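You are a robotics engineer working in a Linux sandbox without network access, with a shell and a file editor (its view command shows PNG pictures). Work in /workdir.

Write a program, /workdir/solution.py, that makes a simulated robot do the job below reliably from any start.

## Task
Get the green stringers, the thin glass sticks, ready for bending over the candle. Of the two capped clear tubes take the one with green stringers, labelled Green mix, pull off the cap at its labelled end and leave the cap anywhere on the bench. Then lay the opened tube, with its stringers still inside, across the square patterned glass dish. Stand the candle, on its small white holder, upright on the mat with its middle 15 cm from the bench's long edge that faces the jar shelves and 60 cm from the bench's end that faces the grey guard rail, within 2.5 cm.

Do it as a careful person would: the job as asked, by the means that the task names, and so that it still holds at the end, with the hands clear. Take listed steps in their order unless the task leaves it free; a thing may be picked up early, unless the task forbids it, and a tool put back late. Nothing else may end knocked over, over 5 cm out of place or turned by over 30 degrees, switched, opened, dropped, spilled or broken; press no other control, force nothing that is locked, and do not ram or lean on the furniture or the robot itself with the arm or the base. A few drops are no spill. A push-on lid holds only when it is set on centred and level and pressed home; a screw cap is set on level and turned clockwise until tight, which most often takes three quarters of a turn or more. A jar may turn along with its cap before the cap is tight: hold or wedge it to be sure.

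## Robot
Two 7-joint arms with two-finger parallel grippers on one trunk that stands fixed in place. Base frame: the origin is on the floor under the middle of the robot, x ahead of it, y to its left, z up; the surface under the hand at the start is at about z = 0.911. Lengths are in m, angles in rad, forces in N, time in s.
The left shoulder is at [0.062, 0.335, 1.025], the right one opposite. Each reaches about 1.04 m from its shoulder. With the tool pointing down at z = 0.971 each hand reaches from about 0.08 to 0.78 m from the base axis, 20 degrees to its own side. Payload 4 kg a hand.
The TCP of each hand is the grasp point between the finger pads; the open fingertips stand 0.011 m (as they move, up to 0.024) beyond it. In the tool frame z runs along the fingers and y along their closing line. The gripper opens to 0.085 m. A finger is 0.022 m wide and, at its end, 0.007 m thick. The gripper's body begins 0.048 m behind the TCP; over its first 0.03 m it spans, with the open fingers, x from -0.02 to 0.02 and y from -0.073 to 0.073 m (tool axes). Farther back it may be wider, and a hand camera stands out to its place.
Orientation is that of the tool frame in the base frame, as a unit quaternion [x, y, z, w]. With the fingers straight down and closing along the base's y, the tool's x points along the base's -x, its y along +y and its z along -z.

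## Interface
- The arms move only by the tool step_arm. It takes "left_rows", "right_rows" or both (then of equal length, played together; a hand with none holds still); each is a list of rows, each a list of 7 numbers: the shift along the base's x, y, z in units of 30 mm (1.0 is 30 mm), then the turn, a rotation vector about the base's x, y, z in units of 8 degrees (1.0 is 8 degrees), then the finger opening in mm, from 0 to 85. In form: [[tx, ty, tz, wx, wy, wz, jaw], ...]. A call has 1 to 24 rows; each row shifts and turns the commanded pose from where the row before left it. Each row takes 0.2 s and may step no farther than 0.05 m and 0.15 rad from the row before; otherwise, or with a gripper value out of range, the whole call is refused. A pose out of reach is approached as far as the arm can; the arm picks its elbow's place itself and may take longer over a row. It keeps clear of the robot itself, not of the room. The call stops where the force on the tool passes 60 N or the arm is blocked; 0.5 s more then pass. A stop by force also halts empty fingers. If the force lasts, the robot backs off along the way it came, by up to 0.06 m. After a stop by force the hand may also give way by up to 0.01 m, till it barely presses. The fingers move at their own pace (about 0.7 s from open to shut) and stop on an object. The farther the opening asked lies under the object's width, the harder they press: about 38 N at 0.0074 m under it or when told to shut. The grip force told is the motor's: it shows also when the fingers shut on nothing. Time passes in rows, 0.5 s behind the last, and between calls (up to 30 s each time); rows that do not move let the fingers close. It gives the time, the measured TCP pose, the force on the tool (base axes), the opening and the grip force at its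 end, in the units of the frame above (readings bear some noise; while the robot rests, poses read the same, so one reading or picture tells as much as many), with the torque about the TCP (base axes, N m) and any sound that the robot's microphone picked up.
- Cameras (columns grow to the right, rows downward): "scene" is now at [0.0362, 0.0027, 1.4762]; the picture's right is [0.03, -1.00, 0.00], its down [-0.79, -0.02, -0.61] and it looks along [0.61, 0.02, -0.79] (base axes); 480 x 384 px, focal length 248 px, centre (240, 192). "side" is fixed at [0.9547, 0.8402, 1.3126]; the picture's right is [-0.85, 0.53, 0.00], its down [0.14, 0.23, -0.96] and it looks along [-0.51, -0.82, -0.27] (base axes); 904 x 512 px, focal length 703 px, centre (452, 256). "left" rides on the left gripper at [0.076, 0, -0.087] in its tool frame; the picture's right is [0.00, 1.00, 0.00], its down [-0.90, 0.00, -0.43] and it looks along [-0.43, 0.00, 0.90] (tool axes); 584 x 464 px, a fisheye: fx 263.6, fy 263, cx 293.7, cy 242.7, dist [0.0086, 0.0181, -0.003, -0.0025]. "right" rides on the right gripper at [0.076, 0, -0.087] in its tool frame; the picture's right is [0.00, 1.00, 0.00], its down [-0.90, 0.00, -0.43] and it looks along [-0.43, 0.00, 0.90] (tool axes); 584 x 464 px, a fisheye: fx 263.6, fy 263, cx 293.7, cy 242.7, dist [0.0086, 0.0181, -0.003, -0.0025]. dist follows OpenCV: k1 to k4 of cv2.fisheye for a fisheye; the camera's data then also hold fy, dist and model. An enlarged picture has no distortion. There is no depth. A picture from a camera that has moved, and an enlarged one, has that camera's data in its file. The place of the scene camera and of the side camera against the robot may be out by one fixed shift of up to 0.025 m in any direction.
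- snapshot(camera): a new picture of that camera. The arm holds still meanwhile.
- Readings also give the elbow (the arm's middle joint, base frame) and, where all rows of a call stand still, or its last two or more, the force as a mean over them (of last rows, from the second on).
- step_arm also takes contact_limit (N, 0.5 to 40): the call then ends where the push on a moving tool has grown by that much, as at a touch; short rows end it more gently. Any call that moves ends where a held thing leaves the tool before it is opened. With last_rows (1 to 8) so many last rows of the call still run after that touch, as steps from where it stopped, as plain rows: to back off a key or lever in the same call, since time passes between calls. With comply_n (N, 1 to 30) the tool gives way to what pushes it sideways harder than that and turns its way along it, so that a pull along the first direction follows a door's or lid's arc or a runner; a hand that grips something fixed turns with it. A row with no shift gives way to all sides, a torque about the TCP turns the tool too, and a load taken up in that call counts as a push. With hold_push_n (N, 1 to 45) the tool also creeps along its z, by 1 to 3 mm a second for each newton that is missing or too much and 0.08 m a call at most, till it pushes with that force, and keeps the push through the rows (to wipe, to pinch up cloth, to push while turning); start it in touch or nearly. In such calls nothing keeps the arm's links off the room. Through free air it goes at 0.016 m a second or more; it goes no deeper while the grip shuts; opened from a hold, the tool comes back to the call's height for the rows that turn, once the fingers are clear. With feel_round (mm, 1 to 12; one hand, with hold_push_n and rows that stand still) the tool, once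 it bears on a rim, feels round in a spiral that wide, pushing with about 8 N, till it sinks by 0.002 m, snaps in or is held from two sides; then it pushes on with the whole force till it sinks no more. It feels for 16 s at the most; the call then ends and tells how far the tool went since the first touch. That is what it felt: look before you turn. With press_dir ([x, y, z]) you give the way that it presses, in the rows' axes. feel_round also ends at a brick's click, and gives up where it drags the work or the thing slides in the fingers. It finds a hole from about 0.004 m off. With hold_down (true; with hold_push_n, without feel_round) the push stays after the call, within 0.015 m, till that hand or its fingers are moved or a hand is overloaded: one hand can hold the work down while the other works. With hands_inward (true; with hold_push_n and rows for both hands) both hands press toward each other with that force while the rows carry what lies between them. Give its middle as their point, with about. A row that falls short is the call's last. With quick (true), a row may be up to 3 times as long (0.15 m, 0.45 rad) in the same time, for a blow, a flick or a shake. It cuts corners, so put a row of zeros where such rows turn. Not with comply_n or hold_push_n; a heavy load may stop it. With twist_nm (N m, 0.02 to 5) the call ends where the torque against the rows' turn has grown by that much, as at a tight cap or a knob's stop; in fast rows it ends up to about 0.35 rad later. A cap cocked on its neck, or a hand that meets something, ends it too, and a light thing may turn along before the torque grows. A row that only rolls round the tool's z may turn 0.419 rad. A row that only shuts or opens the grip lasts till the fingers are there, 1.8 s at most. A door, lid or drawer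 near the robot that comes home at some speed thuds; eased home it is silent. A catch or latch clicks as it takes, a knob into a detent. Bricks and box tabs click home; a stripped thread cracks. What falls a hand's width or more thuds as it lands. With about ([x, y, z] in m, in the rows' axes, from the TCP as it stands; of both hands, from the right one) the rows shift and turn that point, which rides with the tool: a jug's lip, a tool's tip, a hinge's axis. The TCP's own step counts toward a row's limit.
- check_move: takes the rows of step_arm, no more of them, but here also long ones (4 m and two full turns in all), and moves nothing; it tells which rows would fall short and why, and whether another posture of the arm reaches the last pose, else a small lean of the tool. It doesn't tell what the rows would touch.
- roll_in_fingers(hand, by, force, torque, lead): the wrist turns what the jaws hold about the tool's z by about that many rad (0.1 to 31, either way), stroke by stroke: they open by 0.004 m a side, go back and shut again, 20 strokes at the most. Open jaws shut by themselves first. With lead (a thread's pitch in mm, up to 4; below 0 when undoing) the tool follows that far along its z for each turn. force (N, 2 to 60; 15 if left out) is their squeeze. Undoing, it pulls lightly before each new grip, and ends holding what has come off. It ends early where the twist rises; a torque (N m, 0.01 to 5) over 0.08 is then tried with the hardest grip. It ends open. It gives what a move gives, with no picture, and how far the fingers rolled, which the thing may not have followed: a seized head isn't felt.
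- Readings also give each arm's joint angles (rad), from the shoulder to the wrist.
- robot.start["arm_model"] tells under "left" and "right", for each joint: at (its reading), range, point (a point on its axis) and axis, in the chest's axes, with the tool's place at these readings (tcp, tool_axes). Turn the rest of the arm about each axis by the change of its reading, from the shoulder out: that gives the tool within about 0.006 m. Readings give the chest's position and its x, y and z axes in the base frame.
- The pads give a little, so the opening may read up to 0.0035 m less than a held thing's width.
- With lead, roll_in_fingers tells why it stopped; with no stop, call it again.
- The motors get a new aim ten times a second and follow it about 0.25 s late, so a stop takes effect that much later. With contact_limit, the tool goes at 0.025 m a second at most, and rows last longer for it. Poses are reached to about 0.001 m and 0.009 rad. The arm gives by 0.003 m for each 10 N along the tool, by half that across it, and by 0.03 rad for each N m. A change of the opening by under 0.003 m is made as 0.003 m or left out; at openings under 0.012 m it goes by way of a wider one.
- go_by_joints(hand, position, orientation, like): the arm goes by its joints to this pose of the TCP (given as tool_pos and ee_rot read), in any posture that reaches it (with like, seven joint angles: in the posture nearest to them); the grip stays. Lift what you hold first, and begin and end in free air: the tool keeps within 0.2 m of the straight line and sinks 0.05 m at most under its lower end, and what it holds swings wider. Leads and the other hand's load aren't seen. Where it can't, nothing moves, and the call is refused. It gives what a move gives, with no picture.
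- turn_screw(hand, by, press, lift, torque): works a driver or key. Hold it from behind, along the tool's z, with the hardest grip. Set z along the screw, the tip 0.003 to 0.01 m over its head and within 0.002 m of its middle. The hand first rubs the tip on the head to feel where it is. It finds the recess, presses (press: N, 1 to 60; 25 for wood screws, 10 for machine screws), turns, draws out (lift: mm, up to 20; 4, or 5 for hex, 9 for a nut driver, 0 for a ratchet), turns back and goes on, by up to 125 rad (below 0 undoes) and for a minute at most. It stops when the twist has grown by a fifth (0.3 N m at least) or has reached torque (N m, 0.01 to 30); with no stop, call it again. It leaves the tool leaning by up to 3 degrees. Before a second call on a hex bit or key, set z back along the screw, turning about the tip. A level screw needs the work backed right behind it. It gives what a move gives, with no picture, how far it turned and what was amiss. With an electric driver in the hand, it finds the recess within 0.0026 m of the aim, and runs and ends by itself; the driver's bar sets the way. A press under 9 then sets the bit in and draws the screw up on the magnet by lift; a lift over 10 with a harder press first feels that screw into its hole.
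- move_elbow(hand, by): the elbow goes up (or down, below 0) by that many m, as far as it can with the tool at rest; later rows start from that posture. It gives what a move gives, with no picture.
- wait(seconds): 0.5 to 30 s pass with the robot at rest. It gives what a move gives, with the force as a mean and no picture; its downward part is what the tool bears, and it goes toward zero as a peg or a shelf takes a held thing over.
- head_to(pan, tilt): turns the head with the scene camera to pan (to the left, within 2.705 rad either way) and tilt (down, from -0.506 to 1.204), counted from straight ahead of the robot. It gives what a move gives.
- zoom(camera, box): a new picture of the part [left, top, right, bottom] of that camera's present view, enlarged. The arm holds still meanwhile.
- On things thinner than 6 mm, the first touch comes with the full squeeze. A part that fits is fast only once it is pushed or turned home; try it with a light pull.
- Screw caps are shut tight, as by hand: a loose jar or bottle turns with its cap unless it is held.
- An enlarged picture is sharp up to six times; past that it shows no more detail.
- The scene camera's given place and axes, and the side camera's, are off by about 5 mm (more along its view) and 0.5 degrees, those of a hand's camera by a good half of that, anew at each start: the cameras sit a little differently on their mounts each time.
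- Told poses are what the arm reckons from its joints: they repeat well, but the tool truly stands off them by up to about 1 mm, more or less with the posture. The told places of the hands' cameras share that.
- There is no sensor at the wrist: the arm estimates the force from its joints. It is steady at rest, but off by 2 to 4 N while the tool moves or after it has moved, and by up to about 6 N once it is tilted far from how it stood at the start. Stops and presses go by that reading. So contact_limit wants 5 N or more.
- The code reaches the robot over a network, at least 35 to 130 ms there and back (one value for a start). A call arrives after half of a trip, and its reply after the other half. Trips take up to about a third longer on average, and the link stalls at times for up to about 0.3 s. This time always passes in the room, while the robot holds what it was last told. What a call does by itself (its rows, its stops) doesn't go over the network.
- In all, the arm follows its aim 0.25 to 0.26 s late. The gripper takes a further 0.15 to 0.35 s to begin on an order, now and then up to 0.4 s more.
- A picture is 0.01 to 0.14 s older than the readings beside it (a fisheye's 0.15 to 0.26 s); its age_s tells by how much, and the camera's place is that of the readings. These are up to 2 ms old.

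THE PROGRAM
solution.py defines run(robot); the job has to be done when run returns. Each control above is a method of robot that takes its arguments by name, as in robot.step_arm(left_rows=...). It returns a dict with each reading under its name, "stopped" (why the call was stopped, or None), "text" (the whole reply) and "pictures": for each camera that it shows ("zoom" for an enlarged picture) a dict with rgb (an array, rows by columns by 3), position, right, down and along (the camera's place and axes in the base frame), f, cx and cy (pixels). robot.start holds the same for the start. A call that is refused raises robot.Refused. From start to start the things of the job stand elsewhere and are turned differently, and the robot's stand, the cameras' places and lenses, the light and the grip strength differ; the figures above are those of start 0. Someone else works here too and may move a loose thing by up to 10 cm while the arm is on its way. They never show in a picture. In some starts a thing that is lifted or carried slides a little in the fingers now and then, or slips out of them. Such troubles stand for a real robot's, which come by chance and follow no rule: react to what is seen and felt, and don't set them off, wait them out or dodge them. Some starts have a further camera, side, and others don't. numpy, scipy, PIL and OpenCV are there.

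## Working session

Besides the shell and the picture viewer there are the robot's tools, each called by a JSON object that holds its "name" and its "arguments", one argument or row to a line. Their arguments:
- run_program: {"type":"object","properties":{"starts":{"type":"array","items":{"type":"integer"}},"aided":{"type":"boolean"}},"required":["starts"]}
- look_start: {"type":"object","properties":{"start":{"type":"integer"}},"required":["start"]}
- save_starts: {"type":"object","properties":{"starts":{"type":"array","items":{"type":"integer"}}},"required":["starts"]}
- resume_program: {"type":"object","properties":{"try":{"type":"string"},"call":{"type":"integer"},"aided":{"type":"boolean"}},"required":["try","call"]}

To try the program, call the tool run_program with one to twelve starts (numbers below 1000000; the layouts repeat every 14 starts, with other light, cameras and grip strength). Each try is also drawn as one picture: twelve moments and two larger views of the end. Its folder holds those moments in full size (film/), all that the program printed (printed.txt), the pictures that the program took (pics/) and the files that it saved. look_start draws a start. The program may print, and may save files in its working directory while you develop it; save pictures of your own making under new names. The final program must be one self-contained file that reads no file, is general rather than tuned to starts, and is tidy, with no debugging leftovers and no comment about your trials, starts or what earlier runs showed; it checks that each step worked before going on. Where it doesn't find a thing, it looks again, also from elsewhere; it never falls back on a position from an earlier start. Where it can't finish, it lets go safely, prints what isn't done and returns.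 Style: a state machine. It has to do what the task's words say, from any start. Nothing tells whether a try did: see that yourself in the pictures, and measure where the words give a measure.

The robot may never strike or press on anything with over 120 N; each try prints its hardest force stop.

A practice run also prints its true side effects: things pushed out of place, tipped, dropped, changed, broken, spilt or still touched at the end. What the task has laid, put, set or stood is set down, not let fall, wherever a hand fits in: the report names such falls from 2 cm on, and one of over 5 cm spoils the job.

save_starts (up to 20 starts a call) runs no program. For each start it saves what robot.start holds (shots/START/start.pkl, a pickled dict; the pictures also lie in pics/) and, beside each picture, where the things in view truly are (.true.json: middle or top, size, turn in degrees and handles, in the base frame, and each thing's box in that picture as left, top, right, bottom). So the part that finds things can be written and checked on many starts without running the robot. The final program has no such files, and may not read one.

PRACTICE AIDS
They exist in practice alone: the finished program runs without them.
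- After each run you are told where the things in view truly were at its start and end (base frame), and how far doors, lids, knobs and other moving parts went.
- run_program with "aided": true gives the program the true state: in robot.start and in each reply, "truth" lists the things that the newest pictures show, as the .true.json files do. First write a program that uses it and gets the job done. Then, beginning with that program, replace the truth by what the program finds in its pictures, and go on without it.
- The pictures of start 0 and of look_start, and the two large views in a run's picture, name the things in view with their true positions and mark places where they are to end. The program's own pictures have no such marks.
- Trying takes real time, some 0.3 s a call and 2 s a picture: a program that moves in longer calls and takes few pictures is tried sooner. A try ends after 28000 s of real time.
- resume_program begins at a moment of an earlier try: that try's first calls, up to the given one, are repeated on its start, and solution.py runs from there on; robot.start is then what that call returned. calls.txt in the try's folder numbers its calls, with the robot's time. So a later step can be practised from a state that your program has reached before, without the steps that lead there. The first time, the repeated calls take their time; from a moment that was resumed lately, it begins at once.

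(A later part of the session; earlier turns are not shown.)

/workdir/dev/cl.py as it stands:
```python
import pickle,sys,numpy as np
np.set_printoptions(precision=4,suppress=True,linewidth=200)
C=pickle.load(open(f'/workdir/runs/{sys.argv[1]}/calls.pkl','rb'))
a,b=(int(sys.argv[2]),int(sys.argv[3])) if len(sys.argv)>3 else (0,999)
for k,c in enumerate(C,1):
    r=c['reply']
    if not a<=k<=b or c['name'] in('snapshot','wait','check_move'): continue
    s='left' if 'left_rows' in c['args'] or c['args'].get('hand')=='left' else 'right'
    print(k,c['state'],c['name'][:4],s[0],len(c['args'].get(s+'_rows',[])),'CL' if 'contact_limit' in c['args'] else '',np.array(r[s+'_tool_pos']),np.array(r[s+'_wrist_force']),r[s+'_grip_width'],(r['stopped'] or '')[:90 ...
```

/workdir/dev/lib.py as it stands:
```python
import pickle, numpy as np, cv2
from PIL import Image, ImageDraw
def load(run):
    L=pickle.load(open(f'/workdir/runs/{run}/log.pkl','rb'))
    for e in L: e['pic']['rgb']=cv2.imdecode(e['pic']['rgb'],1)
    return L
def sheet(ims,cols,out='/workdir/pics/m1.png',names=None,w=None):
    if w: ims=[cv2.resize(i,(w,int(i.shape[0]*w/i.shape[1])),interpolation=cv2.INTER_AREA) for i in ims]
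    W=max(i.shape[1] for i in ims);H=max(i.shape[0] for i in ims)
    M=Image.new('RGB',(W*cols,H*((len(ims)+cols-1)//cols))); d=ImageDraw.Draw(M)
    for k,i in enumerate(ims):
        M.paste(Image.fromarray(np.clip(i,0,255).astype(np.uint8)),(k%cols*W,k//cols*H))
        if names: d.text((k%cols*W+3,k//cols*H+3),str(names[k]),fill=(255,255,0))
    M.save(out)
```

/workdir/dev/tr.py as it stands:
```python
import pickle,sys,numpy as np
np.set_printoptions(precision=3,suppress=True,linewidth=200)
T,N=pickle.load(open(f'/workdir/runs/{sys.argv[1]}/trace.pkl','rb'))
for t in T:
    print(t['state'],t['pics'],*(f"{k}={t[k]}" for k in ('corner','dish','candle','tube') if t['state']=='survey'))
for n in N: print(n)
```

{"name": "run_program", "arguments": {
  "starts": [3,8,9,10],
  "aided": true
}}

```text
start 3: the program ran to its end; ended at 272 s after 174 calls; force stops 0; side effects: dish was pushed out of place; picture: runs/012_start3/film.png
truly, at the start (base frame, m): stringer tube middle [0.458, -0.226, 0.921], turned 69.0 degrees; fused glass dish middle [0.372, 0.274, 0.923], turned -17.0 degrees; kiln post middle [0.474, 0.05, 0.92], turned 87.0 degrees; mesh mat top [0.5, 0.01, 0.911], turned 90.0 degrees; candle middle [0.474, 0.052, 0.968], turned 90.0 degrees; stringer tube middle [0.467, -0.258, 0.921], turned 70.0 degrees; stringer bundle middle [0.456, -0.226, 0.92], turned 69.0 degrees; stringer section middle [0.362, 0.144, 0.912], turned to 0.0 degrees (shut 0.0, open 135.0); stringer bundle middle [0.466, -0.258, 0.92], turned 70.0 degrees; stringer section middle [0.394, 0.139, 0.912], turned to -0.0 degrees (shut 0.0, open 135.0); stringer section middle [0.33, 0.149, 0.912], turned to 0.0 degrees (shut 0.0, open 135.0);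 stringer section middle [0.415, -0.157, 0.914], turned to -0.0 degrees (shut 0.0, open 135.0); stringer section middle [0.441, -0.161, 0.914], turned to 0.0 degrees (shut 0.0, open 135.0); stringer section middle [0.401, -0.147, 0.914], turned to 0.0 degrees (shut 0.0, open 135.0); stringer section middle [0.384, -0.137, 0.914], turned to -0.0 degrees (shut 0.0, open 135.0); stringer section middle [0.511, -0.195, 0.914], turned to -0.0 degrees (shut 0.0, open 135.0)
truly, at the end (base frame, m): stringer tube middle [0.43, 0.335, 0.934], turned 39.0 degrees; fused glass dish middle [0.428, 0.338, 0.923], turned -51.0 degrees; kiln post middle [0.373, 0.024, 0.92], turned 87.0 degrees; mesh mat top [0.5, 0.01, 0.911], turned 90.0 degrees; tube cap middle [0.533, -0.43, 0.915], turned -111.0 degrees; stringer bundle middle [0.43, 0.336, 0.933], turned 39.0 degrees; tube cap middle [0.621, -0.373, 0.916], turned 90.0 degrees; tube cap middle [0.674, -0.335, 0.921], turned 70.0 degrees; stringer bundle middle [0.466, -0.258, 0.92], turned 70.0 degrees; stringer tube middle [0.467, -0.258, 0.921], turned 70.0 degrees; stringer section middle [0.626, -0.258, 0.914], turned to 0.0 degrees (shut 0.0, open 135.0); stringer section middle [0.661, -0.275, 0.914], turned to 0.0 degrees (shut 0.0, open 135.0); stringer section middle [0.647, -0.265, 0.915], turned to 0.0 degrees (shut 0.0, open 135.0); stringer section middle [0.612, -0.248, 0.915], turned to 0.0 degrees (shut 0.0, open 135.0); thick glass stringer middle [0.591, -0.241, 0.914], turned 154.0 degrees; stringer tube middle [0.658, -0.269, 0.919], turned -116.0 degrees
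truly, parts that move: stringer section turns from 0 (shut) to 135 (open) degrees: 0 at the start, 0 to 0 on the way, 0 at the end; stringer section turns from 0 (shut) to 135 (open) degrees: -0 at the start, -0 to -0 on the way, -0 at the end; stringer section turns from 0 (shut) to 135 (open) degrees: 0 at the start, 0 to 0 on the way, 0 at the end; stringer section turns from 0 (shut) to 135 (open) degrees: -0 at the start, -0 to -0 on the way, -0 at the end; stringer section turns from 0 (shut) to 135 (open) degrees: 0 at the start, 0 to 0 on the way, 0 at the end; stringer section turns from 0 (shut) to 135 (open) degrees: 0 at the start, 0 to 0 on the way, 0 at the end; stringer section turns from 0 (shut) to 135 (open) degrees: -0 at the start, -0 to -0 on the way, -0 at the end; stringer section turns from 0 (shut) to 135 (open) degrees: -0 at the start, -0 to -0 on the way, -0 at the end
take_tube: the fingers did not close on the tube
The job is done.
survey take_tube recover survey take_tube present_tube pull_cap put_cap lay_tube lay_tube take_candle stand_candle survey

start 8: the program ran to its end; ended at 167 s after 109 calls; force stops 0; side effects: tube/cap is still touched; picture: runs/012_start8/film.png
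truly, at the start (base frame, m): stringer tube middle [0.508, -0.276, 0.921], turned 69.0 degrees; fused glass dish middle [0.499, 0.271, 0.923], turned 82.0 degrees; kiln post middle [0.524, 0.0, 0.92], turned 87.0 degrees; mesh mat top [0.55, -0.04, 0.911], turned 90.0 degrees; stringer tube middle [0.518, -0.308, 0.921], turned 70.0 degrees; stringer bundle middle [0.506, -0.275, 0.92], turned 69.0 degrees; stringer section middle [0.38, 0.099, 0.912], turned to 0.0 degrees (shut 0.0, open 135.0); stringer bundle middle [0.516, -0.307, 0.92], turned 70.0 degrees; candle middle [0.524, 0.002, 0.968], turned 90.0 degrees; tweezers middle [0.457, -0.114, 0.912], turned -6.0 degrees; tweezers arm middle [0.469, -0.115, 0.916], turned to -0.0 degrees (shut 0.0, open 4.0); glass tile middle [0.671, 0.101, 0.915], turned 110.0 degrees; tube cap middle [0.671, -0.422, 0.916], turned 90.0 degrees; stringer section middle [0.711, -0.325, 0.914], turned to 0.0 degrees (shut 0.0, open 135.0); stringer section middle [0.715, -0.322, 0.915], turned to 0.0 degrees (shut 0.0, open 135.0); tube cap middle [0.713, -0.357, 0.921], turned 69.0 degrees
truly, at the end (base frame, m): stringer tube middle [0.4, -0.162, 0.931], turned 20.0 degrees; fused glass dish middle [0.499, 0.271, 0.923], turned 82.0 degrees; kiln post middle [0.524, 0.0, 0.92], turned 87.0 degrees; mesh mat top [0.55, -0.04, 0.911], turned 90.0 degrees; tube cap middle [0.528, -0.445, 0.95], turned -31.0 degrees; tube cap middle [0.671, -0.422, 0.916], turned 90.0 degrees; stringer bundle middle [0.516, -0.308, 0.92], turned 70.0 degrees; stringer tube middle [0.518, -0.308, 0.921], turned 70.0 degrees; stringer bundle middle [0.4, -0.162, 0.93], turned 20.0 degrees; stringer section middle [0.606, -0.274, 0.914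], turned to -0.0 degrees (shut 0.0, open 135.0); thick glass stringer middle [0.641, -0.291, 0.914], turned 154.0 degrees; thick glass stringer middle [0.627, -0.282, 0.915], turned 154.0 degrees; stringer section middle [0.591, -0.265, 0.915], turned to -0.0 degrees (shut 0.0, open 135.0); thick glass stringer middle [0.61, -0.271, 0.915], turned 154.0 degrees; stringer section middle [0.57, -0.258, 0.914], turned to -0.0 degrees (shut 0.0, open 135.0); stringer section middle [0.645, -0.288, 0.915], turned to 0.0 degrees (shut 0.0, open 135.0)
truly, parts that move: stringer section turns from 0 (shut) to 135 (open) degrees: 0 at the start, 0 to 0 on the way, 0 at the end; tweezers arm turns from 0 (shut) to 4 (open) degrees: -0 at the start, -0 to -0 on the way, -0 at the end; stringer section turns from 0 (shut) to 135 (open) degrees: 0 at the start, 0 to 0 on the way, 0 at the end; stringer section turns from 0 (shut) to 135 (open) degrees: 0 at the start, 0 to 0 on the way, 0 at the end; stringer section turns from 0 (shut) to 135 (open) degrees: 0 at the start, 0 to 0 on the way, 0 at the end; stringer section turns from 0 (shut) to 135 (open) degrees: -0 at the start, -0 to -0 on the way, -0 at the end; stringer section turns from 0 (shut) to 135 (open) degrees: -0 at the start, -0 to -0 on the way, -0 at the end; stringer section turns from 0 (shut) to 135 (open) degrees: 0 at the start, 0 to 0 on the way, 0 at the end
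take_tube: the fingers did not close on the tube
put_cap: row 1 steps farther than a row can; nothing moved
recover: row 1 steps farther than a row can; nothing moved
recover: row 1 steps farther than a row can; nothing moved
recover: row 1 steps farther than a row can; nothing moved
recover: row 1 steps farther than a row can; nothing moved
recover: row 1 steps farther than a row can; nothing moved
recover: row 1 steps farther than a row can; nothing moved
recover: row 1 steps farther than a row can; nothing moved
the right hand could not let go: row 1 steps farther than a row can; nothing moved
Not done: laying the tube across the dish; standing the candle at its place.
survey take_tube recover survey take_tube present_tube pull_cap put_cap recover recover recover recover recover recover recover

start 9: the program ran to its end; ended at 178 s after 115 calls; force stops 0; side effects: none; picture: runs/012_start9/film.png
truly, at the start (base frame, m): stringer tube middle [0.458, -0.276, 0.921], turned 69.0 degrees; fused glass dish middle [0.394, 0.222, 0.923], turned 141.0 degrees; kiln post middle [0.474, 0.0, 0.92], turned 87.0 degrees; mesh mat top [0.5, -0.04, 0.911], turned 90.0 degrees; candle middle [0.474, 0.002, 0.968], turned 90.0 degrees; stringer section middle [0.415, -0.207, 0.914], turned to -0.0 degrees (shut 0.0, open 135.0); stringer section middle [0.401, -0.197, 0.914], turned to 0.0 degrees (shut 0.0, open 135.0); stringer section middle [0.419, -0.204, 0.914], turned to -0.0 degrees (shut 0.0, open 135.0); stringer section middle [0.436, -0.214, 0.914], turned to 0.0 degrees (shut 0.0, open 135.0); stringer section middle [0.384, -0.187, 0.914], turned to -0.0 degrees (shut 0.0, open 135.0); stringer bundle middle [0.456, -0.276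, 0.92], turned 69.0 degrees; stringer section middle [0.441, -0.211, 0.914], turned to 0.0 degrees (shut 0.0, open 135.0); stringer section middle [0.45, -0.224, 0.914], turned to -0.0 degrees (shut 0.0, open 135.0); stringer section middle [0.454, -0.221, 0.914], turned to -0.0 degrees (shut 0.0, open 135.0); stringer section middle [0.432, -0.197, 0.912], turned to -0.0 degrees (shut 0.0, open 135.0); stringer section middle [0.397, -0.18, 0.912], turned to -0.0 degrees (shut 0.0, open 135.0)
truly, at the end (base frame, m): stringer tube middle [0.391, 0.219, 0.934], turned -41.0 degrees; fused glass dish middle [0.393, 0.222, 0.923], turned 139.0 degrees; kiln post middle [0.373, -0.026, 0.92], turned 87.0 degrees; mesh mat top [0.5, -0.04, 0.911], turned 90.0 degrees; tube cap middle [0.503, -0.485, 0.915], turned -70.0 degrees; tube cap middle [0.621, -0.423, 0.916], turned 90.0 degrees; stringer bundle middle [0.466, -0.308, 0.92], turned 70.0 degrees; tube cap middle [0.674, -0.385, 0.921], turned 70.0 degrees; stringer tube middle [0.467, -0.308, 0.921], turned 70.0 degrees; stringer section middle [0.626, -0.309, 0.914], turned to 0.0 degrees (shut 0.0, open 135.0); thick glass stringer middle [0.591, -0.292, 0.914], turned 154.0 degrees; stringer section middle [0.612, -0.299, 0.915], turned to 0.0 degrees (shut 0.0, open 135.0); stringer section middle [0.63, -0.305, 0.915], turned to 0.0 degrees (shut 0.0, open 135.0); stringer section middle [0.647, -0.316, 0.915], turned to 0.0 degrees (shut 0.0, open 135.0); thick glass stringer middle [0.577, -0.282, 0.915], turned 154.0 degrees; stringer section middle [0.661, -0.326, 0.914], turned to 0.0 degrees (shut 0.0, open 135.0)
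truly, parts that move: stringer section turns from 0 (shut) to 135 (open) degrees: -0 at the start, -0 to -0 on the way, -0 at the end; stringer section turns from 0 (shut) to 135 (open) degrees: 0 at the start, 0 to 0 on the way, 0 at the end; stringer section turns from 0 (shut) to 135 (open) degrees: -0 at the start, -0 to -0 on the way, -0 at the end; stringer section turns from 0 (shut) to 135 (open) degrees: 0 at the start, 0 to 0 on the way, 0 at the end; stringer section turns from 0 (shut) to 135 (open) degrees: -0 at the start, -0 to -0 on the way, -0 at the end; stringer section turns from 0 (shut) to 135 (open) degrees: 0 at the start, 0 to 0 on the way, 0 at the end; stringer section turns from 0 (shut) to 135 (open) degrees: -0 at the start, -0 to -0 on the way, -0 at the end; stringer section turns from 0 (shut) to 135 (open) degrees: -0 at the start, -0 to -0 on the way, -0 at the end
The job is done.
survey take_tube present_tube pull_cap put_cap lay_tube take_candle stand_candle survey

start 10: the program ran to its end; ended at 184 s after 113 calls; force stops 0; side effects: none; picture: runs/012_start10/film.png
truly, at the start (base frame, m): stringer tube middle [0.508, -0.226, 0.921], turned 69.0 degrees; fused glass dish middle [0.422, 0.205, 0.923], turned 44.0 degrees; kiln post middle [0.524, 0.05, 0.92], turned 87.0 degrees; mesh mat top [0.55, 0.01, 0.911], turned 90.0 degrees; stringer section middle [0.434, -0.137, 0.914], turned to -0.0 degrees (shut 0.0, open 135.0); stringer bundle middle [0.506, -0.225, 0.92], turned 69.0 degrees; stringer tube middle [0.518, -0.258, 0.921], turned 70.0 degrees; stringer bundle middle [0.516, -0.257, 0.92], turned 70.0 degrees; stringer section middle [0.375, -0.095, 0.912], turned to -0.0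 degrees (shut 0.0, open 135.0); stringer section middle [0.382, -0.092, 0.912], turned to 0.0 degrees (shut 0.0, open 135.0); candle middle [0.524, 0.052, 0.968], turned 90.0 degrees; tweezers arm middle [0.469, -0.065, 0.916], turned to -0.0 degrees (shut 0.0, open 4.0); tweezers middle [0.457, -0.064, 0.912], turned -6.0 degrees; tube cap middle [0.671, -0.372, 0.916], turned 90.0 degrees; stringer tube middle [0.708, -0.269, 0.919], turned -116.0 degrees; tube cap middle [0.713, -0.307, 0.921], turned 69.0 degrees
truly, at the end (base frame, m): stringer tube middle [0.422, 0.205, 0.934], turned -46.0 degrees; fused glass dish middle [0.422, 0.205, 0.923], turned 44.0 degrees; kiln post middle [0.422, 0.023, 0.92], turned 87.0 degrees; mesh mat top [0.55, 0.01, 0.911], turned 90.0 degrees; tube cap middle [0.549, -0.429, 0.915], turned -63.0 degrees; tube cap middle [0.671, -0.372, 0.916], turned 90.0 degrees; stringer bundle middle [0.516, -0.258, 0.92], turned 70.0 degrees; stringer tube middle [0.517, -0.258, 0.921], turned 70.0 degrees; stringer bundle middle [0.423, 0.206, 0.933], turned -46.0 degrees; tube cap middle [0.724, -0.335, 0.921], turned 70.0 degrees; thick glass stringer middle [0.641, -0.241, 0.914], turned 154.0 degrees; stringer section middle [0.606, -0.224, 0.914], turned to -0.0 degrees (shut 0.0, open 135.0); stringer section middle [0.676, -0.258, 0.914], turned to 0.0 degrees (shut 0.0, open 135.0); thick glass stringer middle [0.627, -0.232, 0.915], turned 154.0 degrees; stringer section middle [0.662, -0.249, 0.915], turned to 0.0 degrees (shut 0.0, open 135.0); stringer section middle [0.645, -0.238, 0.915], turned to 0.0 degrees (shut 0.0, open 135.0)
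truly, parts that move: stringer section turns from 0 (shut) to 135 (open) degrees: -0 at the start, -0 to -0 on the way, -0 at the end; stringer section turns from 0 (shut) to 135 (open) degrees: -0 at the start, -0 to -0 on the way, -0 at the end; stringer section turns from 0 (shut) to 135 (open) degrees: 0 at the start, 0 to 0 on the way, 0 at the end; tweezers arm turns from 0 (shut) to 4 (open) degrees: -0 at the start, -0 to -0 on the way, -0 at the end; stringer section turns from 0 (shut) to 135 (open) degrees: -0 at the start, -0 to -0 on the way, -0 at the end; stringer section turns from 0 (shut) to 135 (open) degrees: -0 at the start, -0 to -0 on the way, -0 at the end; stringer section turns from 0 (shut) to 135 (open) degrees: -0 at the start, -0 to -0 on the way, -0 at the end; stringer section turns from 0 (shut) to 135 (open) degrees: -0 at the start, -0 to -0 on the way, -0 at the end
The job is done.
survey take_tube present_tube pull_cap put_cap lay_tube take_candle stand_candle survey
```

```bash
cd /workdir && python3 dev/cl.py 012_start3 27 34; python3 dev/tr.py 012_start3 | tail -16; python3 dev/cl.py 012_start3 100 150; echo; python3 dev/cl.py 012_start8 27 34;  python3 dev/cl.py 012_start8 85 120
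```

```text
27 take_tube step l 1  [ 0.4518 -0.2243  0.9632] [-0.6 -1.2 -1. ] 0.0229 
28 take_tube step l 5 CL [ 0.452  -0.2244  0.9534] [ 0.2 -0.2  2.3] 0.0229 
29 take_tube step l 7  [ 0.4559 -0.2139  0.9552] [-0.9 -2.7  2.8] 0.0229 
30 take_tube step l 5 CL [ 0.4551 -0.2147  0.9533] [ 0.6 -1.6  1.6] 0.0229 stopped in row 5 (left hand): the force on the tool changed by as much as was asked; the c
31 take_tube step l 1  [ 0.4559 -0.2131  0.9542] [ 0.9 -1.   1.6] 0.0229 
32 take_tube step l 1  [ 0.4557 -0.2137  0.9569] [-1.1 -1.3  3.8] 0.0 
33 take_tube step l 1  [ 0.4558 -0.213   0.9538] [ 0.3 -0.1 -1.6] 0.0259 
34 recover step l 10  [ 0.4338 -0.2032  1.1202] [-0.6 -1.5  0.5] 0.0259 
('pull_cap', 23, 'check_hold', ([-1.7, 0.0, 15.8], 21.6, [0.42, -0.121, 0.961, -1.221, -0.011]))
('pull_cap', 25, 'grip', 0.0196)
('pull_cap', 26, 'check_hold', ([-1.2, 0.1, 14.8], 23.1, [0.42, -0.121, 0.961, -1.215, -0.03]))
('put_cap', 26, 'find_bare_spot', [0.5335893539883291, -0.427451136718935, 0.911])
('put_cap', 26, 'feel', (True, [0.0019, -0.0007, 0.0086]))
('put_cap', 26, 'grip', 0.0317)
('lay_tube', 27, 'check_hold', ([1.0, 0.9, 8.4], 28.9, [0.419, -0.121, 0.968, -1.207, -0.13]))
('lay_tube', 29, 'check_hold', ([-0.3, -0.0, 11.3], 26.8, [0.34, 0.06, 0.959, -1.58, 0.038]))
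('lay_tube', 31, 'check_hold', ([-0.5, 0.2, 13.0], 26.8, [0.34, 0.24, 0.96, -1.555, 0.003]))
('lay_tube', 34, 'check_hold', ([-1.2, -0.1, 12.4], 25.9, [0.374, 0.275, 0.962, -0.287, 0.016]))
('lay_tube', 37, 'check_hold', ([-1.1, 0.2, 14.1], 25.9, [0.428, 0.337, 0.961, -0.876, -0.001]))
('lay_tube', 37, 'feel', (True, [-0.0008, -0.0005, 0.0167]))
('lay_tube', 37, 'grip', 0.0259)
('take_candle', 41, 'grip', 0.0173)
('stand_candle', 41, 'feel', (True, [-0.001, 0.0009, 0.0065]))
('stand_candle', 41, 'grip', 0.0508)
100 put_cap step r 17  [ 0.5427 -0.4246  0.9535] [-0.4 -1.5 -2.3] 0.0196 
101 put_cap step r 10 CL [ 0.5431 -0.4247  0.9361] [-1.5 -2.4  1. ] 0.0196 stopped in row 10 (right hand): the force on the tool changed by as much as was asked; the
102 put_cap step r 1  [ 0.5431 -0.4247  0.9361] [-1.5 -2.3  0.2] 0.0317 
103 put_cap step r 15  [ 0.499  -0.5297  1.1198] [-1.   1.7  0.4] 0.0317 
108 lay_tube step l 13  [0.3407 0.0653 0.9688] [ 0.4 -2.3 -2.1] 0.016 
113 lay_tube step l 11  [0.3398 0.2454 0.9724] [ 0.3 -0.5 -0.7] 0.016 
118 lay_tube step l 23  [0.3696 0.2759 0.9736] [ 0.7 -0.7 -1.1] 0.016 
125 lay_tube step l 10  [0.4252 0.3411 0.9731] [ 0.1 -1.1 -1. ] 0.016 
130 lay_tube step l 2  [0.4259 0.3411 0.959 ] [ 0.5 -0.6 -0.9] 0.016 
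131 lay_tube step l 8 CL [0.4256 0.3416 0.9557] [ 0.1 -0.7  0.2] 0.016 stopped in row 3 (left hand): the force on the tool changed by as much as was asked; the c
132 lay_tube step l 1  [0.4255 0.3416 0.9557] [-0.1 -0.4 -0.6] 0.0259 
133 lay_tube step l 4  [0.426  0.3413 0.9861] [ 0.7 -1.  -0.4] 0.0259 
134 lay_tube step l 2  [0.4259 0.341  1.056 ] [-0.8 -1.5 -0.5] 0.0259 
137 lay_tube step l 2  [0.4256 0.3413 1.1209] [ 0.2 -1.2 -0.8] 0.0259 
138 lay_tube go_b l 0  [0.5    0.4798 1.1399] [ 0.6 -1.3  0.1] 0.0259 
139 lay_tube step l 1  [0.4999 0.4797 1.1401] [ 0.6 -1.3  0.3] 0.0259 
141 take_candle step r 10  [ 0.5051 -0.161   1.0952] [-0.7  1.1 -0.1] 0.0497 
144 take_candle step r 3  [ 0.4616 -0.0963  1.0447] [-0.4  0.7  1.3] 0.0497 
147 take_candle step r 4  [ 0.4669 -0.0155  0.9648] [-0.7  1.3  0.5] 0.0497 
150 take_candle step r 7  [0.4719 0.0434 0.9546] [0.  0.5 0. ] 0.0497 

27 take_tube step l 1  [ 0.4981 -0.2735  0.9654] [-0.6 -0.3  0.1] 0.0229 
28 take_tube step l 5 CL [ 0.4982 -0.2732  0.9552] [ 0.9  0.2 -0.5] 0.0229 
29 take_tube step l 6  [ 0.5024 -0.2623  0.9555] [ 0.2 -0.1 -1.6] 0.0229 
30 take_tube step l 5 CL [ 0.5023 -0.2628  0.9551] [ 0.8 -0.1 -1.1] 0.0229 stopped in row 5 (left hand): the force on the tool changed by as much as was asked; the c
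31 take_tube step l 1  [ 0.5016 -0.263   0.9552] [ 1.1 -0.4 -1.5] 0.0229 
32 take_tube step l 1  [ 0.5021 -0.2626  0.9558] [ 1.3  0.4 -0.9] 0.0 
33 take_tube step l 1  [ 0.5021 -0.2626  0.9558] [ 1.3  0.5 -0.9] 0.026 
34 recover step l 10  [ 0.4719 -0.249   1.1199] [ 0.2 -0.3 -0.7] 0.026 
87 pull_cap step r 3  [ 0.4958 -0.4125  0.975 ] [-1.6 -0.9 -2. ] 0.0399 
90 pull_cap step r 5  [ 0.483  -0.3835  0.9631] [-2.7 -1.9 -2.7] 0.0399 
91 pull_cap step r 1  [ 0.4829 -0.3838  0.9631] [-2.7 -2.3 -2.8] 0.0195 
92 pull_cap step r 9  [ 0.4905 -0.4031  0.9633] [-2.9 -0.5 -1.9] 0.0195 
93 pull_cap step r 4  [ 0.4994 -0.4264  0.9633] [-2.9 -0.4 -1.7] 0.0195 
96 put_cap step r 24  [ 0.5322 -0.4648  0.9646] [-2.  -0.2 -3.1] 0.0195 
97 put_cap step r 18  [ 0.5311 -0.4563  0.9666] [-2.2 -1.4 -1.3] 0.0195 
98 recover step l 24 CL [ 0.3977 -0.1558  0.9512] [0.8 0.9 0.2] 0.016 stopped in row 13 (left hand): the force on the tool changed by as much as was asked; the 
99 recover step l 1  [ 0.3975 -0.1552  0.9524] [ 1.1  1.1 -1. ] 0.0279 
100 recover step l 10  [ 0.3859 -0.1249  1.122 ] [ 0.8  1.6 -1.4] 0.0279 
```

View /workdir/runs/012_start3/film.png

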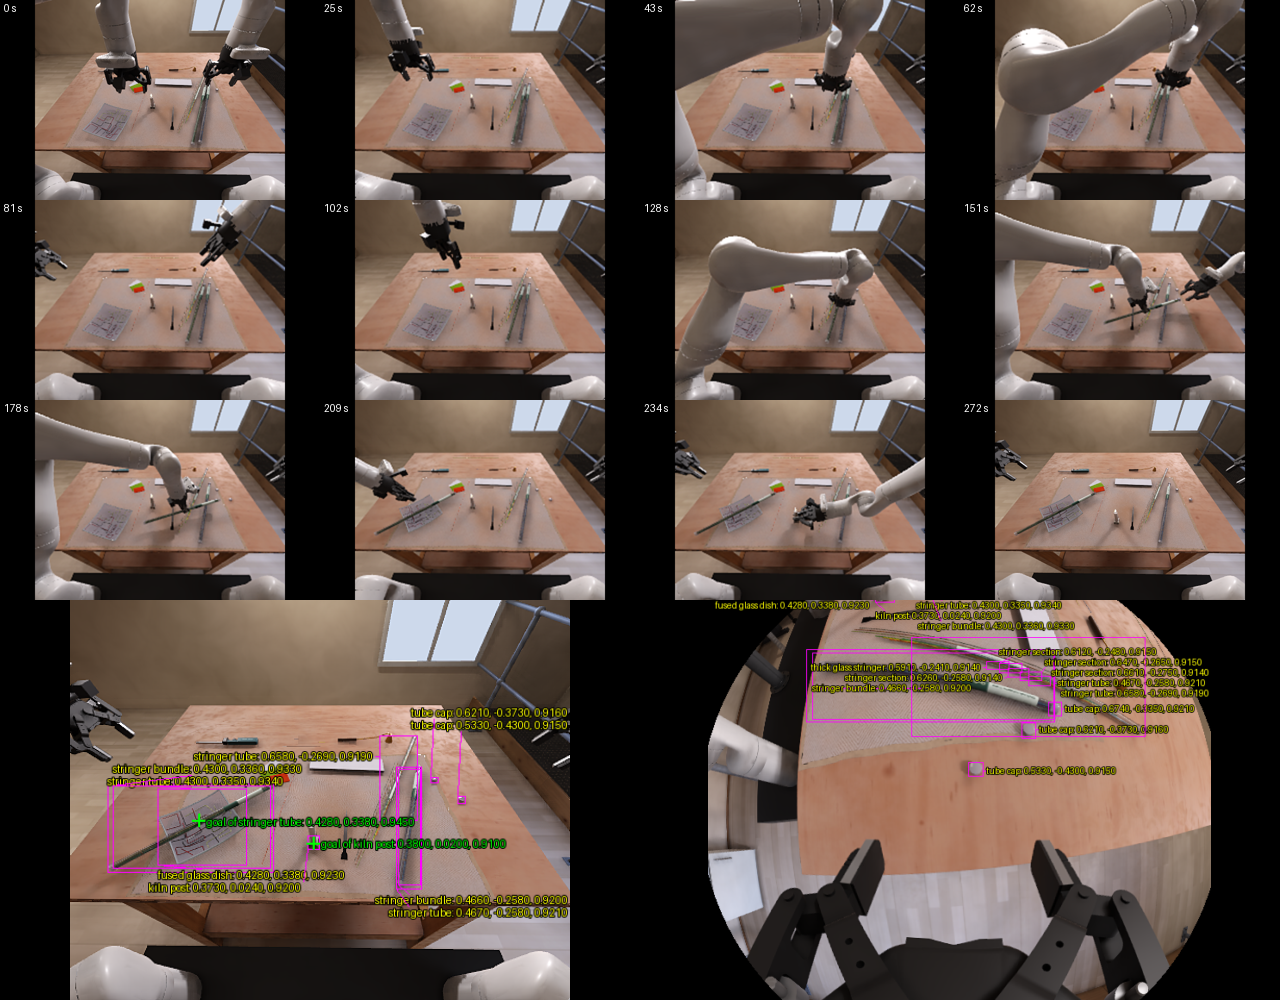

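```bash
cd /workdir && python3 - <<'EOF'
import sys; sys.path.insert(0,'dev')
from lib import *
L=load('012_start3')
for k,e in enumerate(L[19:40],19):
    print(k,e['tag'],e['side'],e['pos'],e['joints'],[(t['name'][:10],t.get('middle'),t.get('turn')) for t in e['truth'] if t['name'] in('fused glass dish',) or (t['name']=='stringer tube' and t['middle'][2]>0.925)])
print(L[30]['truth'][0])
ks=(26,28,30,32,33,35)
sheet([L[k]['pic']['rgb'] for k in ks],3,names=ks)
EOF
```

```text
Traceback (most recent call last):
  File "<stdin>", line 5, in <module>
KeyError: 'middle'
```

View /workdir/pics/m1.png

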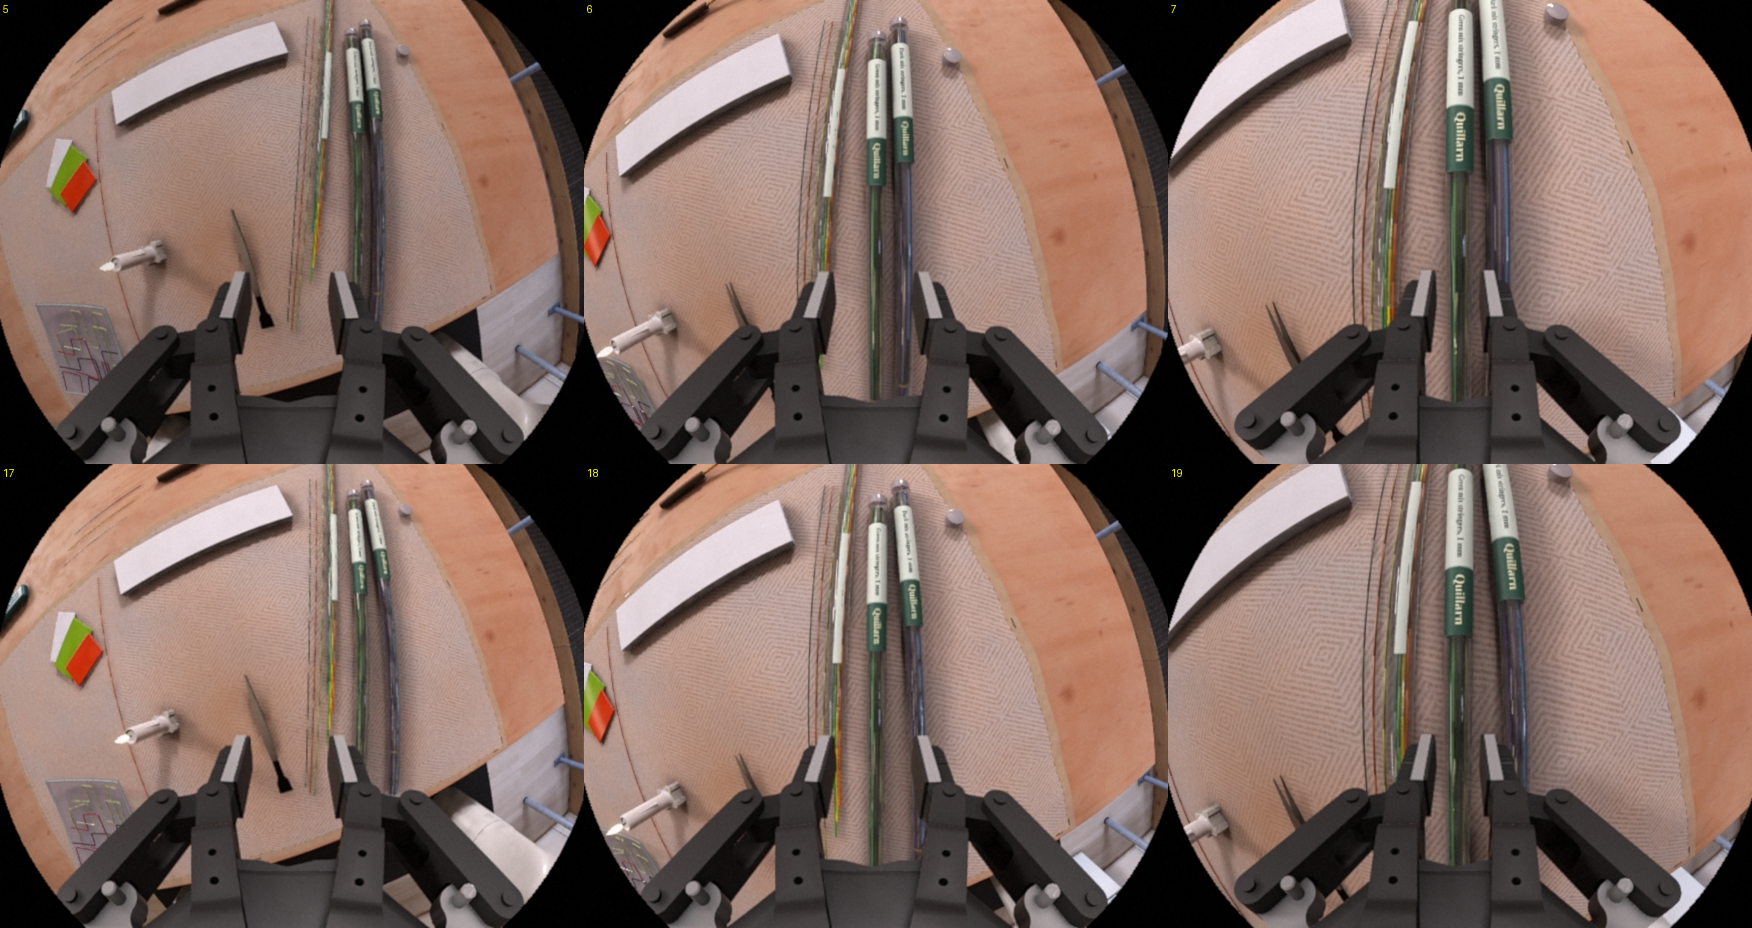

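```bash
cd /workdir && python3 - <<'EOF'
import sys; sys.path.insert(0,'dev')
from lib import *
L=load('012_start3')
print(L[30]['truth'][0])
ks=(26,28,30,32,33,35)
sheet([L[k]['pic']['rgb'] for k in ks],3,names=ks,w=480)
EOF
```

```text
{'name': 'stringer tube', 'centre': [0.34, 0.237, 0.951], 'size': [0.02, 0.02, 0.447], 'yaw': -3.0, 'tilt': 86, 'foot_top_z': [0.924, 0.979]}
```

View /workdir/pics/m1.png

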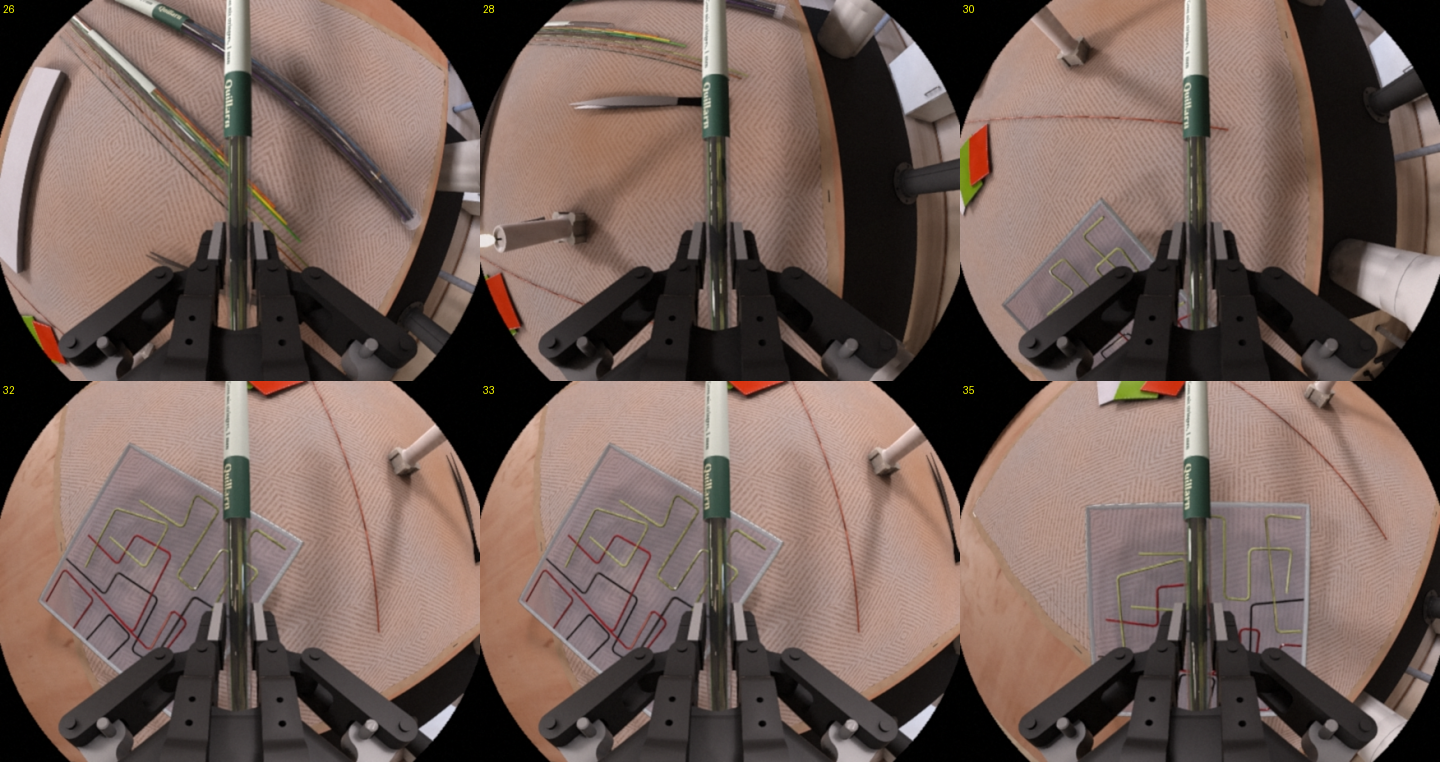

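```bash
cd /workdir && cat > dev/hold.py <<'EOF'
import sys; sys.path.insert(0,'/workdir/dev')
from lib import *
from scipy.spatial.transform import Rotation as Ro
for run in sys.argv[1:]:
    L=load(run); T,N=pickle.load(open(f'/workdir/runs/{run}/trace.pkl','rb'))
    H={n[1]-1:n[3] for n in N if n[2]=='check_hold'}
    for k,e in enumerate(L):
        if k not in H: continue
        tb=[t for t in e['truth'] if t['name']=='stringer tube']
        t=min(tb,key=lambda t:np.linalg.norm(np.array(t['centre'])-e['pos']))
        R=Ro.from_quat(e['quat']); d=[(t['centre'],t['yaw']) for t in e['truth'] if t['name']=='fused glass dish']
        print(k,e['tag'],'true in tool',np.round(R.inv().apply(t['centre']-e['pos'])*1000,1),'tilt',t.get('tilt'),t['foot_top_z'],'lean %.1f'%np.degrees(np.arctan2(R.as_matrix()[2,0],-R.as_matrix()[2,2])),'est',H[k][0],H[k][1],d[:1])
EOF
python3 dev/hold.py 012_start3 012_start9
```

```text
20 present_tube true in tool [-3.4  0.2 23.3] tilt 90 [0.942, 0.97] lean 19.7 est [-1.9, -0.3, 13.9] 21.3 [([0.372, 0.274, 0.923], -17.0)]
22 pull_cap true in tool [-3.8  1.1 23.1] tilt 89 [0.935, 0.972] lean 21.0 est [-1.7, 0.0, 15.8] 21.6 [([0.372, 0.274, 0.923], -17.0)]
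25 pull_cap true in tool [-3.4  0.3 22.9] tilt 89 [0.936, 0.97] lean 21.4 est [-1.2, 0.1, 14.8] 23.1 [([0.372, 0.274, 0.923], -17.0)]
26 lay_tube true in tool [-3.3  0.3 23. ] tilt 89 [0.936, 0.97] lean 21.4 est [1.0, 0.9, 8.4] 28.9 [([0.372, 0.274, 0.923], -17.0)]
28 lay_tube true in tool [-2.3  0.2 22.4] tilt 84 [0.91, 0.985] lean 29.0 est [-0.3, -0.0, 11.3] 26.8 [([0.426, 0.334, 0.923], -43.0)]
30 lay_tube true in tool [-2.4 -0.1 22.7] tilt 86 [0.924, 0.979] lean 26.9 est [-0.5, 0.2, 13.0] 26.8 [([0.428, 0.338, 0.923], -51.0)]
33 lay_tube true in tool [-1.9  0.7 21.1] tilt 87 [0.926, 0.981] lean 26.8 est [-1.2, -0.1, 12.4] 25.9 [([0.428, 0.338, 0.923], -51.0)]
36 lay_tube true in tool [-2.2  0.3 22. ] tilt 88 [0.929, 0.976] lean 25.8 est [-1.1, 0.2, 14.1] 25.9 [([0.428, 0.338, 0.923], -51.0)]
8 present_tube true in tool [ 0.8  0.2 20.4] tilt 90 [0.95, 0.97] lean 19.8 est [0.3, -0.2, 17.5] 19.5 [([0.394, 0.222, 0.923], 141.0)]
10 pull_cap true in tool [ 0.7  0.3 20.5] tilt 90 [0.947, 0.971] lean 19.3 est [1.2, 0.6, 15.2] 21.3 [([0.394, 0.222, 0.923], 141.0)]
13 pull_cap true in tool [ 0.2  0.3 20.5] tilt 91 [0.947, 0.971] lean 19.4 est [1.2, 0.8, 15.4] 21.3 [([0.394, 0.222, 0.923], 141.0)]
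14 lay_tube true in tool [ 0.3  0.3 20.4] tilt 91 [0.947, 0.971] lean 19.4 est [1.9, 1.2, 13.0] 22.7 [([0.394, 0.222, 0.923], 141.0)]
16 lay_tube true in tool [-1.6  0.3 19.9] tilt 86 [0.929, 0.979] lean 22.7 est [0.2, 0.4, 10.8] 22.1 [([0.394, 0.222, 0.923], 141.0)]
19 lay_tube true in tool [-1.9 -0.1 20.5] tilt 88 [0.934, 0.971] lean 21.9 est [-1.1, 0.2, 12.2] 22.1 [([0.393, 0.222, 0.923], 139.0)]
```

```bash
cd /workdir && python3 - <<'EOF'
import pickle,numpy as np
from scipy.spatial.transform import Rotation as R
C=pickle.load(open('runs/012_start8/calls.pkl','rb'))
for k in (93,96,97):
    r=C[k-1]['reply']; print(k,r['text'][:420].replace('\n',' | ')); print(r['right_joint angles'],R.from_quat(r['right_ee_rot']).as_euler('ZYX',degrees=True))
for run in ('012_start9','012_start10','012_start3'):
    C=pickle.load(open(f'runs/{run}/calls.pkl','rb'))
    for c in C:
        if c['state']=='put_cap' and 'contact_limit' in c['args']: print(run,c['reply']['right_tool_pos'],c['reply']['right_joint angles'])
s=pickle.load(open('shots/0/start.pkl','rb'))
print([j['range'] for j in s['arm_model']['right']['joints']] if 'joints' in s['arm_model']['right'] else s['arm_model']['right'])
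EOF
cat dev/t3.py | head -60
```

```text
93 clock: 151.1 | left_tool_pos: [0.3977, -0.1553, 0.977] | left_ee_rot: [0.797, -0.555, 0.194, 0.135] | left_wrist_force: [0.6, 1.1, -2.3] | left_moment: [-0.01, -0.09, -0.28] | left_grip_width: 0.016 | left_finger_force: 39.9 | left_joint angles: [0.405, 0.557, -0.742, 1.616, 0.429, 0.653, -0.045] | left_elbow: [0.2639, 0.2501, 1.3838] | right_tool_pos: [0.4994, -0.4264, 0.9633] | right_ee_rot: [0.492, 0.706, 0.291, -0.418] | right_wrist_f
[-0.806, 1.08, -0.569, 1.0, -0.286, 1.89, 2.248] [ 110.22635925  -61.24005801 -179.94998031]
96 clock: 153.8 | left_tool_pos: [0.3977, -0.1553, 0.9769] | left_ee_rot: [0.797, -0.556, 0.193, 0.136] | left_wrist_force: [0.5, 0.1, -2.2] | left_moment: [0.12, -0.14, -0.25] | left_grip_width: 0.016 | left_finger_force: 39.6 | left_joint angles: [0.405, 0.559, -0.742, 1.616, 0.429, 0.653, -0.045] | left_elbow: [0.2639, 0.2501, 1.3838] | right_tool_pos: [0.5322, -0.4648, 0.9646] | right_ee_rot: [0.493, 0.709, 0.288, -0.414] | right_wrist_f
[-0.801, 1.243, -0.787, 0.677, -0.113, 2.054, 2.108] [110.38695955 -60.57027726 179.97901211]
97 clock: 158.7 | left_tool_pos: [0.3977, -0.1552, 0.9769] | left_ee_rot: [0.797, -0.556, 0.193, 0.136] | left_wrist_force: [0.9, 1.4, -2.3] | left_moment: [-0.13, -0.1, -0.22] | left_grip_width: 0.016 | left_finger_force: 39.4 | left_joint angles: [0.405, 0.557, -0.742, 1.616, 0.429, 0.653, -0.045] | left_elbow: [0.2639, 0.2501, 1.3838] | right_tool_pos: [0.5311, -0.4563, 0.9666] | right_ee_rot: [0.851, 0.419, 0.062, -0.31] | right_wrist_fo
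[-0.756, 0.866, -0.501, 1.075, -0.145, 1.653, 1.271] [  46.47179596  -21.43290506 -149.25940318]
012_start9 [0.5061, -0.4807, 0.9364] [-0.267, 0.812, -0.253, 1.148, 0.422, 1.679, 0.429]
012_start10 [0.5558, -0.4259, 0.9366] [0.016, 0.908, 0.162, 0.92, 0.143, 1.77, 0.55]
012_start3 [0.5431, -0.4247, 0.9361] [0.065, 0.876, 0.272, 0.998, 0.073, 1.724, 0.572]
{'at': [1.01369, -0.05149, 0.50737, 1.38021, 0.02513, 1.80572, 2.64156], 'range': [[-3.05433, 3.05433], [-2.19911, 2.19911], [-3.05433, 3.05433], [0.03491, 2.53073], [-3.05433, 3.05433], [-2.04204, 2.04204], [-3.05433, 3.05433]], 'point': [[0.06, -0.33, -0.1284], [0.0646, -0.3328, 0.0], [0.0643, -0.3454, 0.2101], [0.0554, -0.349, 0.4204], [0.2301, -0.2461, 0.4691], [0.3204, -0.1965, 0.4938], [0.3204, -0.1962, 0.3264]], 'axis': [[0.0, 0.0, 1.0], [-0.8487, 0.5288, 0.0], [0.0272, 0.0436, -0.9987], [-0.4853, 0.874, 0.025], [-0.853, -0.4669, -0.2332], [-0.4803, 0.8771, 0.0005], [-0.0003, -0.0007, 1.0]], 'slides': [False, False, False, False, False, False, False], 'tcp': [0.3204, -0.1961, 0.1843], 'tool_axes': [[-1.0, -0.001, -0.0003], [-0.001, 1.0, 0.0007], [0.0003, 0.0007, -1.0]]}
exec(open('/workdir/dev/v.py').read())
from collections import defaultdict
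A=defaultdict(list)
for run in RUNS:
    L=views(run); V=[e['view'] for e in L[:4]]; tag=lambda t:[e['view'] for e in L if e['tag']==t]
    mat=np.array(true(L,'mesh mat')['top']); mid=[0.55,0];R=[0.3,0.57]; t=time.time()
    d=find_dish(V[::2],mid,R); T=true(L,'fused glass dish'); A['dish'].append(None if d is None else [*(d[:2]-T['centre'][:2])*1000,time.time()-t,DISH.score(d,V,0.004)])
    K=np.array([*true(L,'kiln post')['centre'][:2],BENCH]); t=time.time()
    k=find_candle(V,mid,R); A['candle'].append(None if k is None else [*(k-K)*1000,time.time()-t])
    if tag('dish_over'):
        W=tag('candle_far')+tag('candle_near')[:1]; k=find_candle(W,K,[.13,.13]); A['candle_both'].append(None if k is None else [*(k-K)*1000])
        A['n flames'].append([len(flames_in(v,mid,R)) for v in V+W])
    e=[e for e in L if e['tag']=='tube_held'][3]
    ax=e['turn'].apply([np.cos(.349),0,np.sin(.349)]); g=np.array([*(e['pos']+e['turn'].apply([0,0,0.018])),np.arctan2(ax[1],ax[0]),0]); pl,s=fit_tube(TUBE,g,[e['view']],0.005)
    T=[t for e in L if e['tag']=='cap_near' for t in e['truth'] if t['name']=='tube cap']; T=min(T,key=lambda t:t['centre'][0])
    for n,W in(('cap_side',tag('cap_side')),('cap_near',tag('cap_near')),('cap_both',tag('cap_near')+tag('cap_side'))):
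        p,s=fit_tube(CAPPED_END,pl,W,0.004); A[n].append([*(p[:3]+CAP_AT*axis_of(p)-T['centre'])*1000,CAP.score(p,W,0.003),s])
    A['cap off'].append([CAP.score(p,tag('cap_off'),0.003),CAPPED_END.score(p,tag('cap_off'),0.003)])
    A['cap_from_left'].append([*(pl[:3]+CAP_AT*axis_of(pl)-T['centre'])*1000,s])
    G=mat+[-0.042,-0.236,0.010]; D=mat+[-0.0325,-0.268,0.010]
    for i in (1,3,5,6):
        v=L[i]['view']; t=time.time(); ts=find_tubes([v],mid,R); n=L[i]['tag']+str(i)
        for nm,P,p in zip(('green','dark'),(G,D),ts): A[n+nm].append(None if p is None else [*(p[:3]-P)*1000,*np.degrees(p[3:]),time.time()-t,TUBE.score(p,[v],0.003)])
for k,v in A.items():
    g=np.array([x for x in v if x is not None])
    if len(g): print(f'{k:16}',len(g),'/',len(v),'mean',g.mean(0),'sd',g.std(0),'min',g.min(0)[-2:],'max',g.max(0)[-2:].round(2))
    else: print(k,'none')
```

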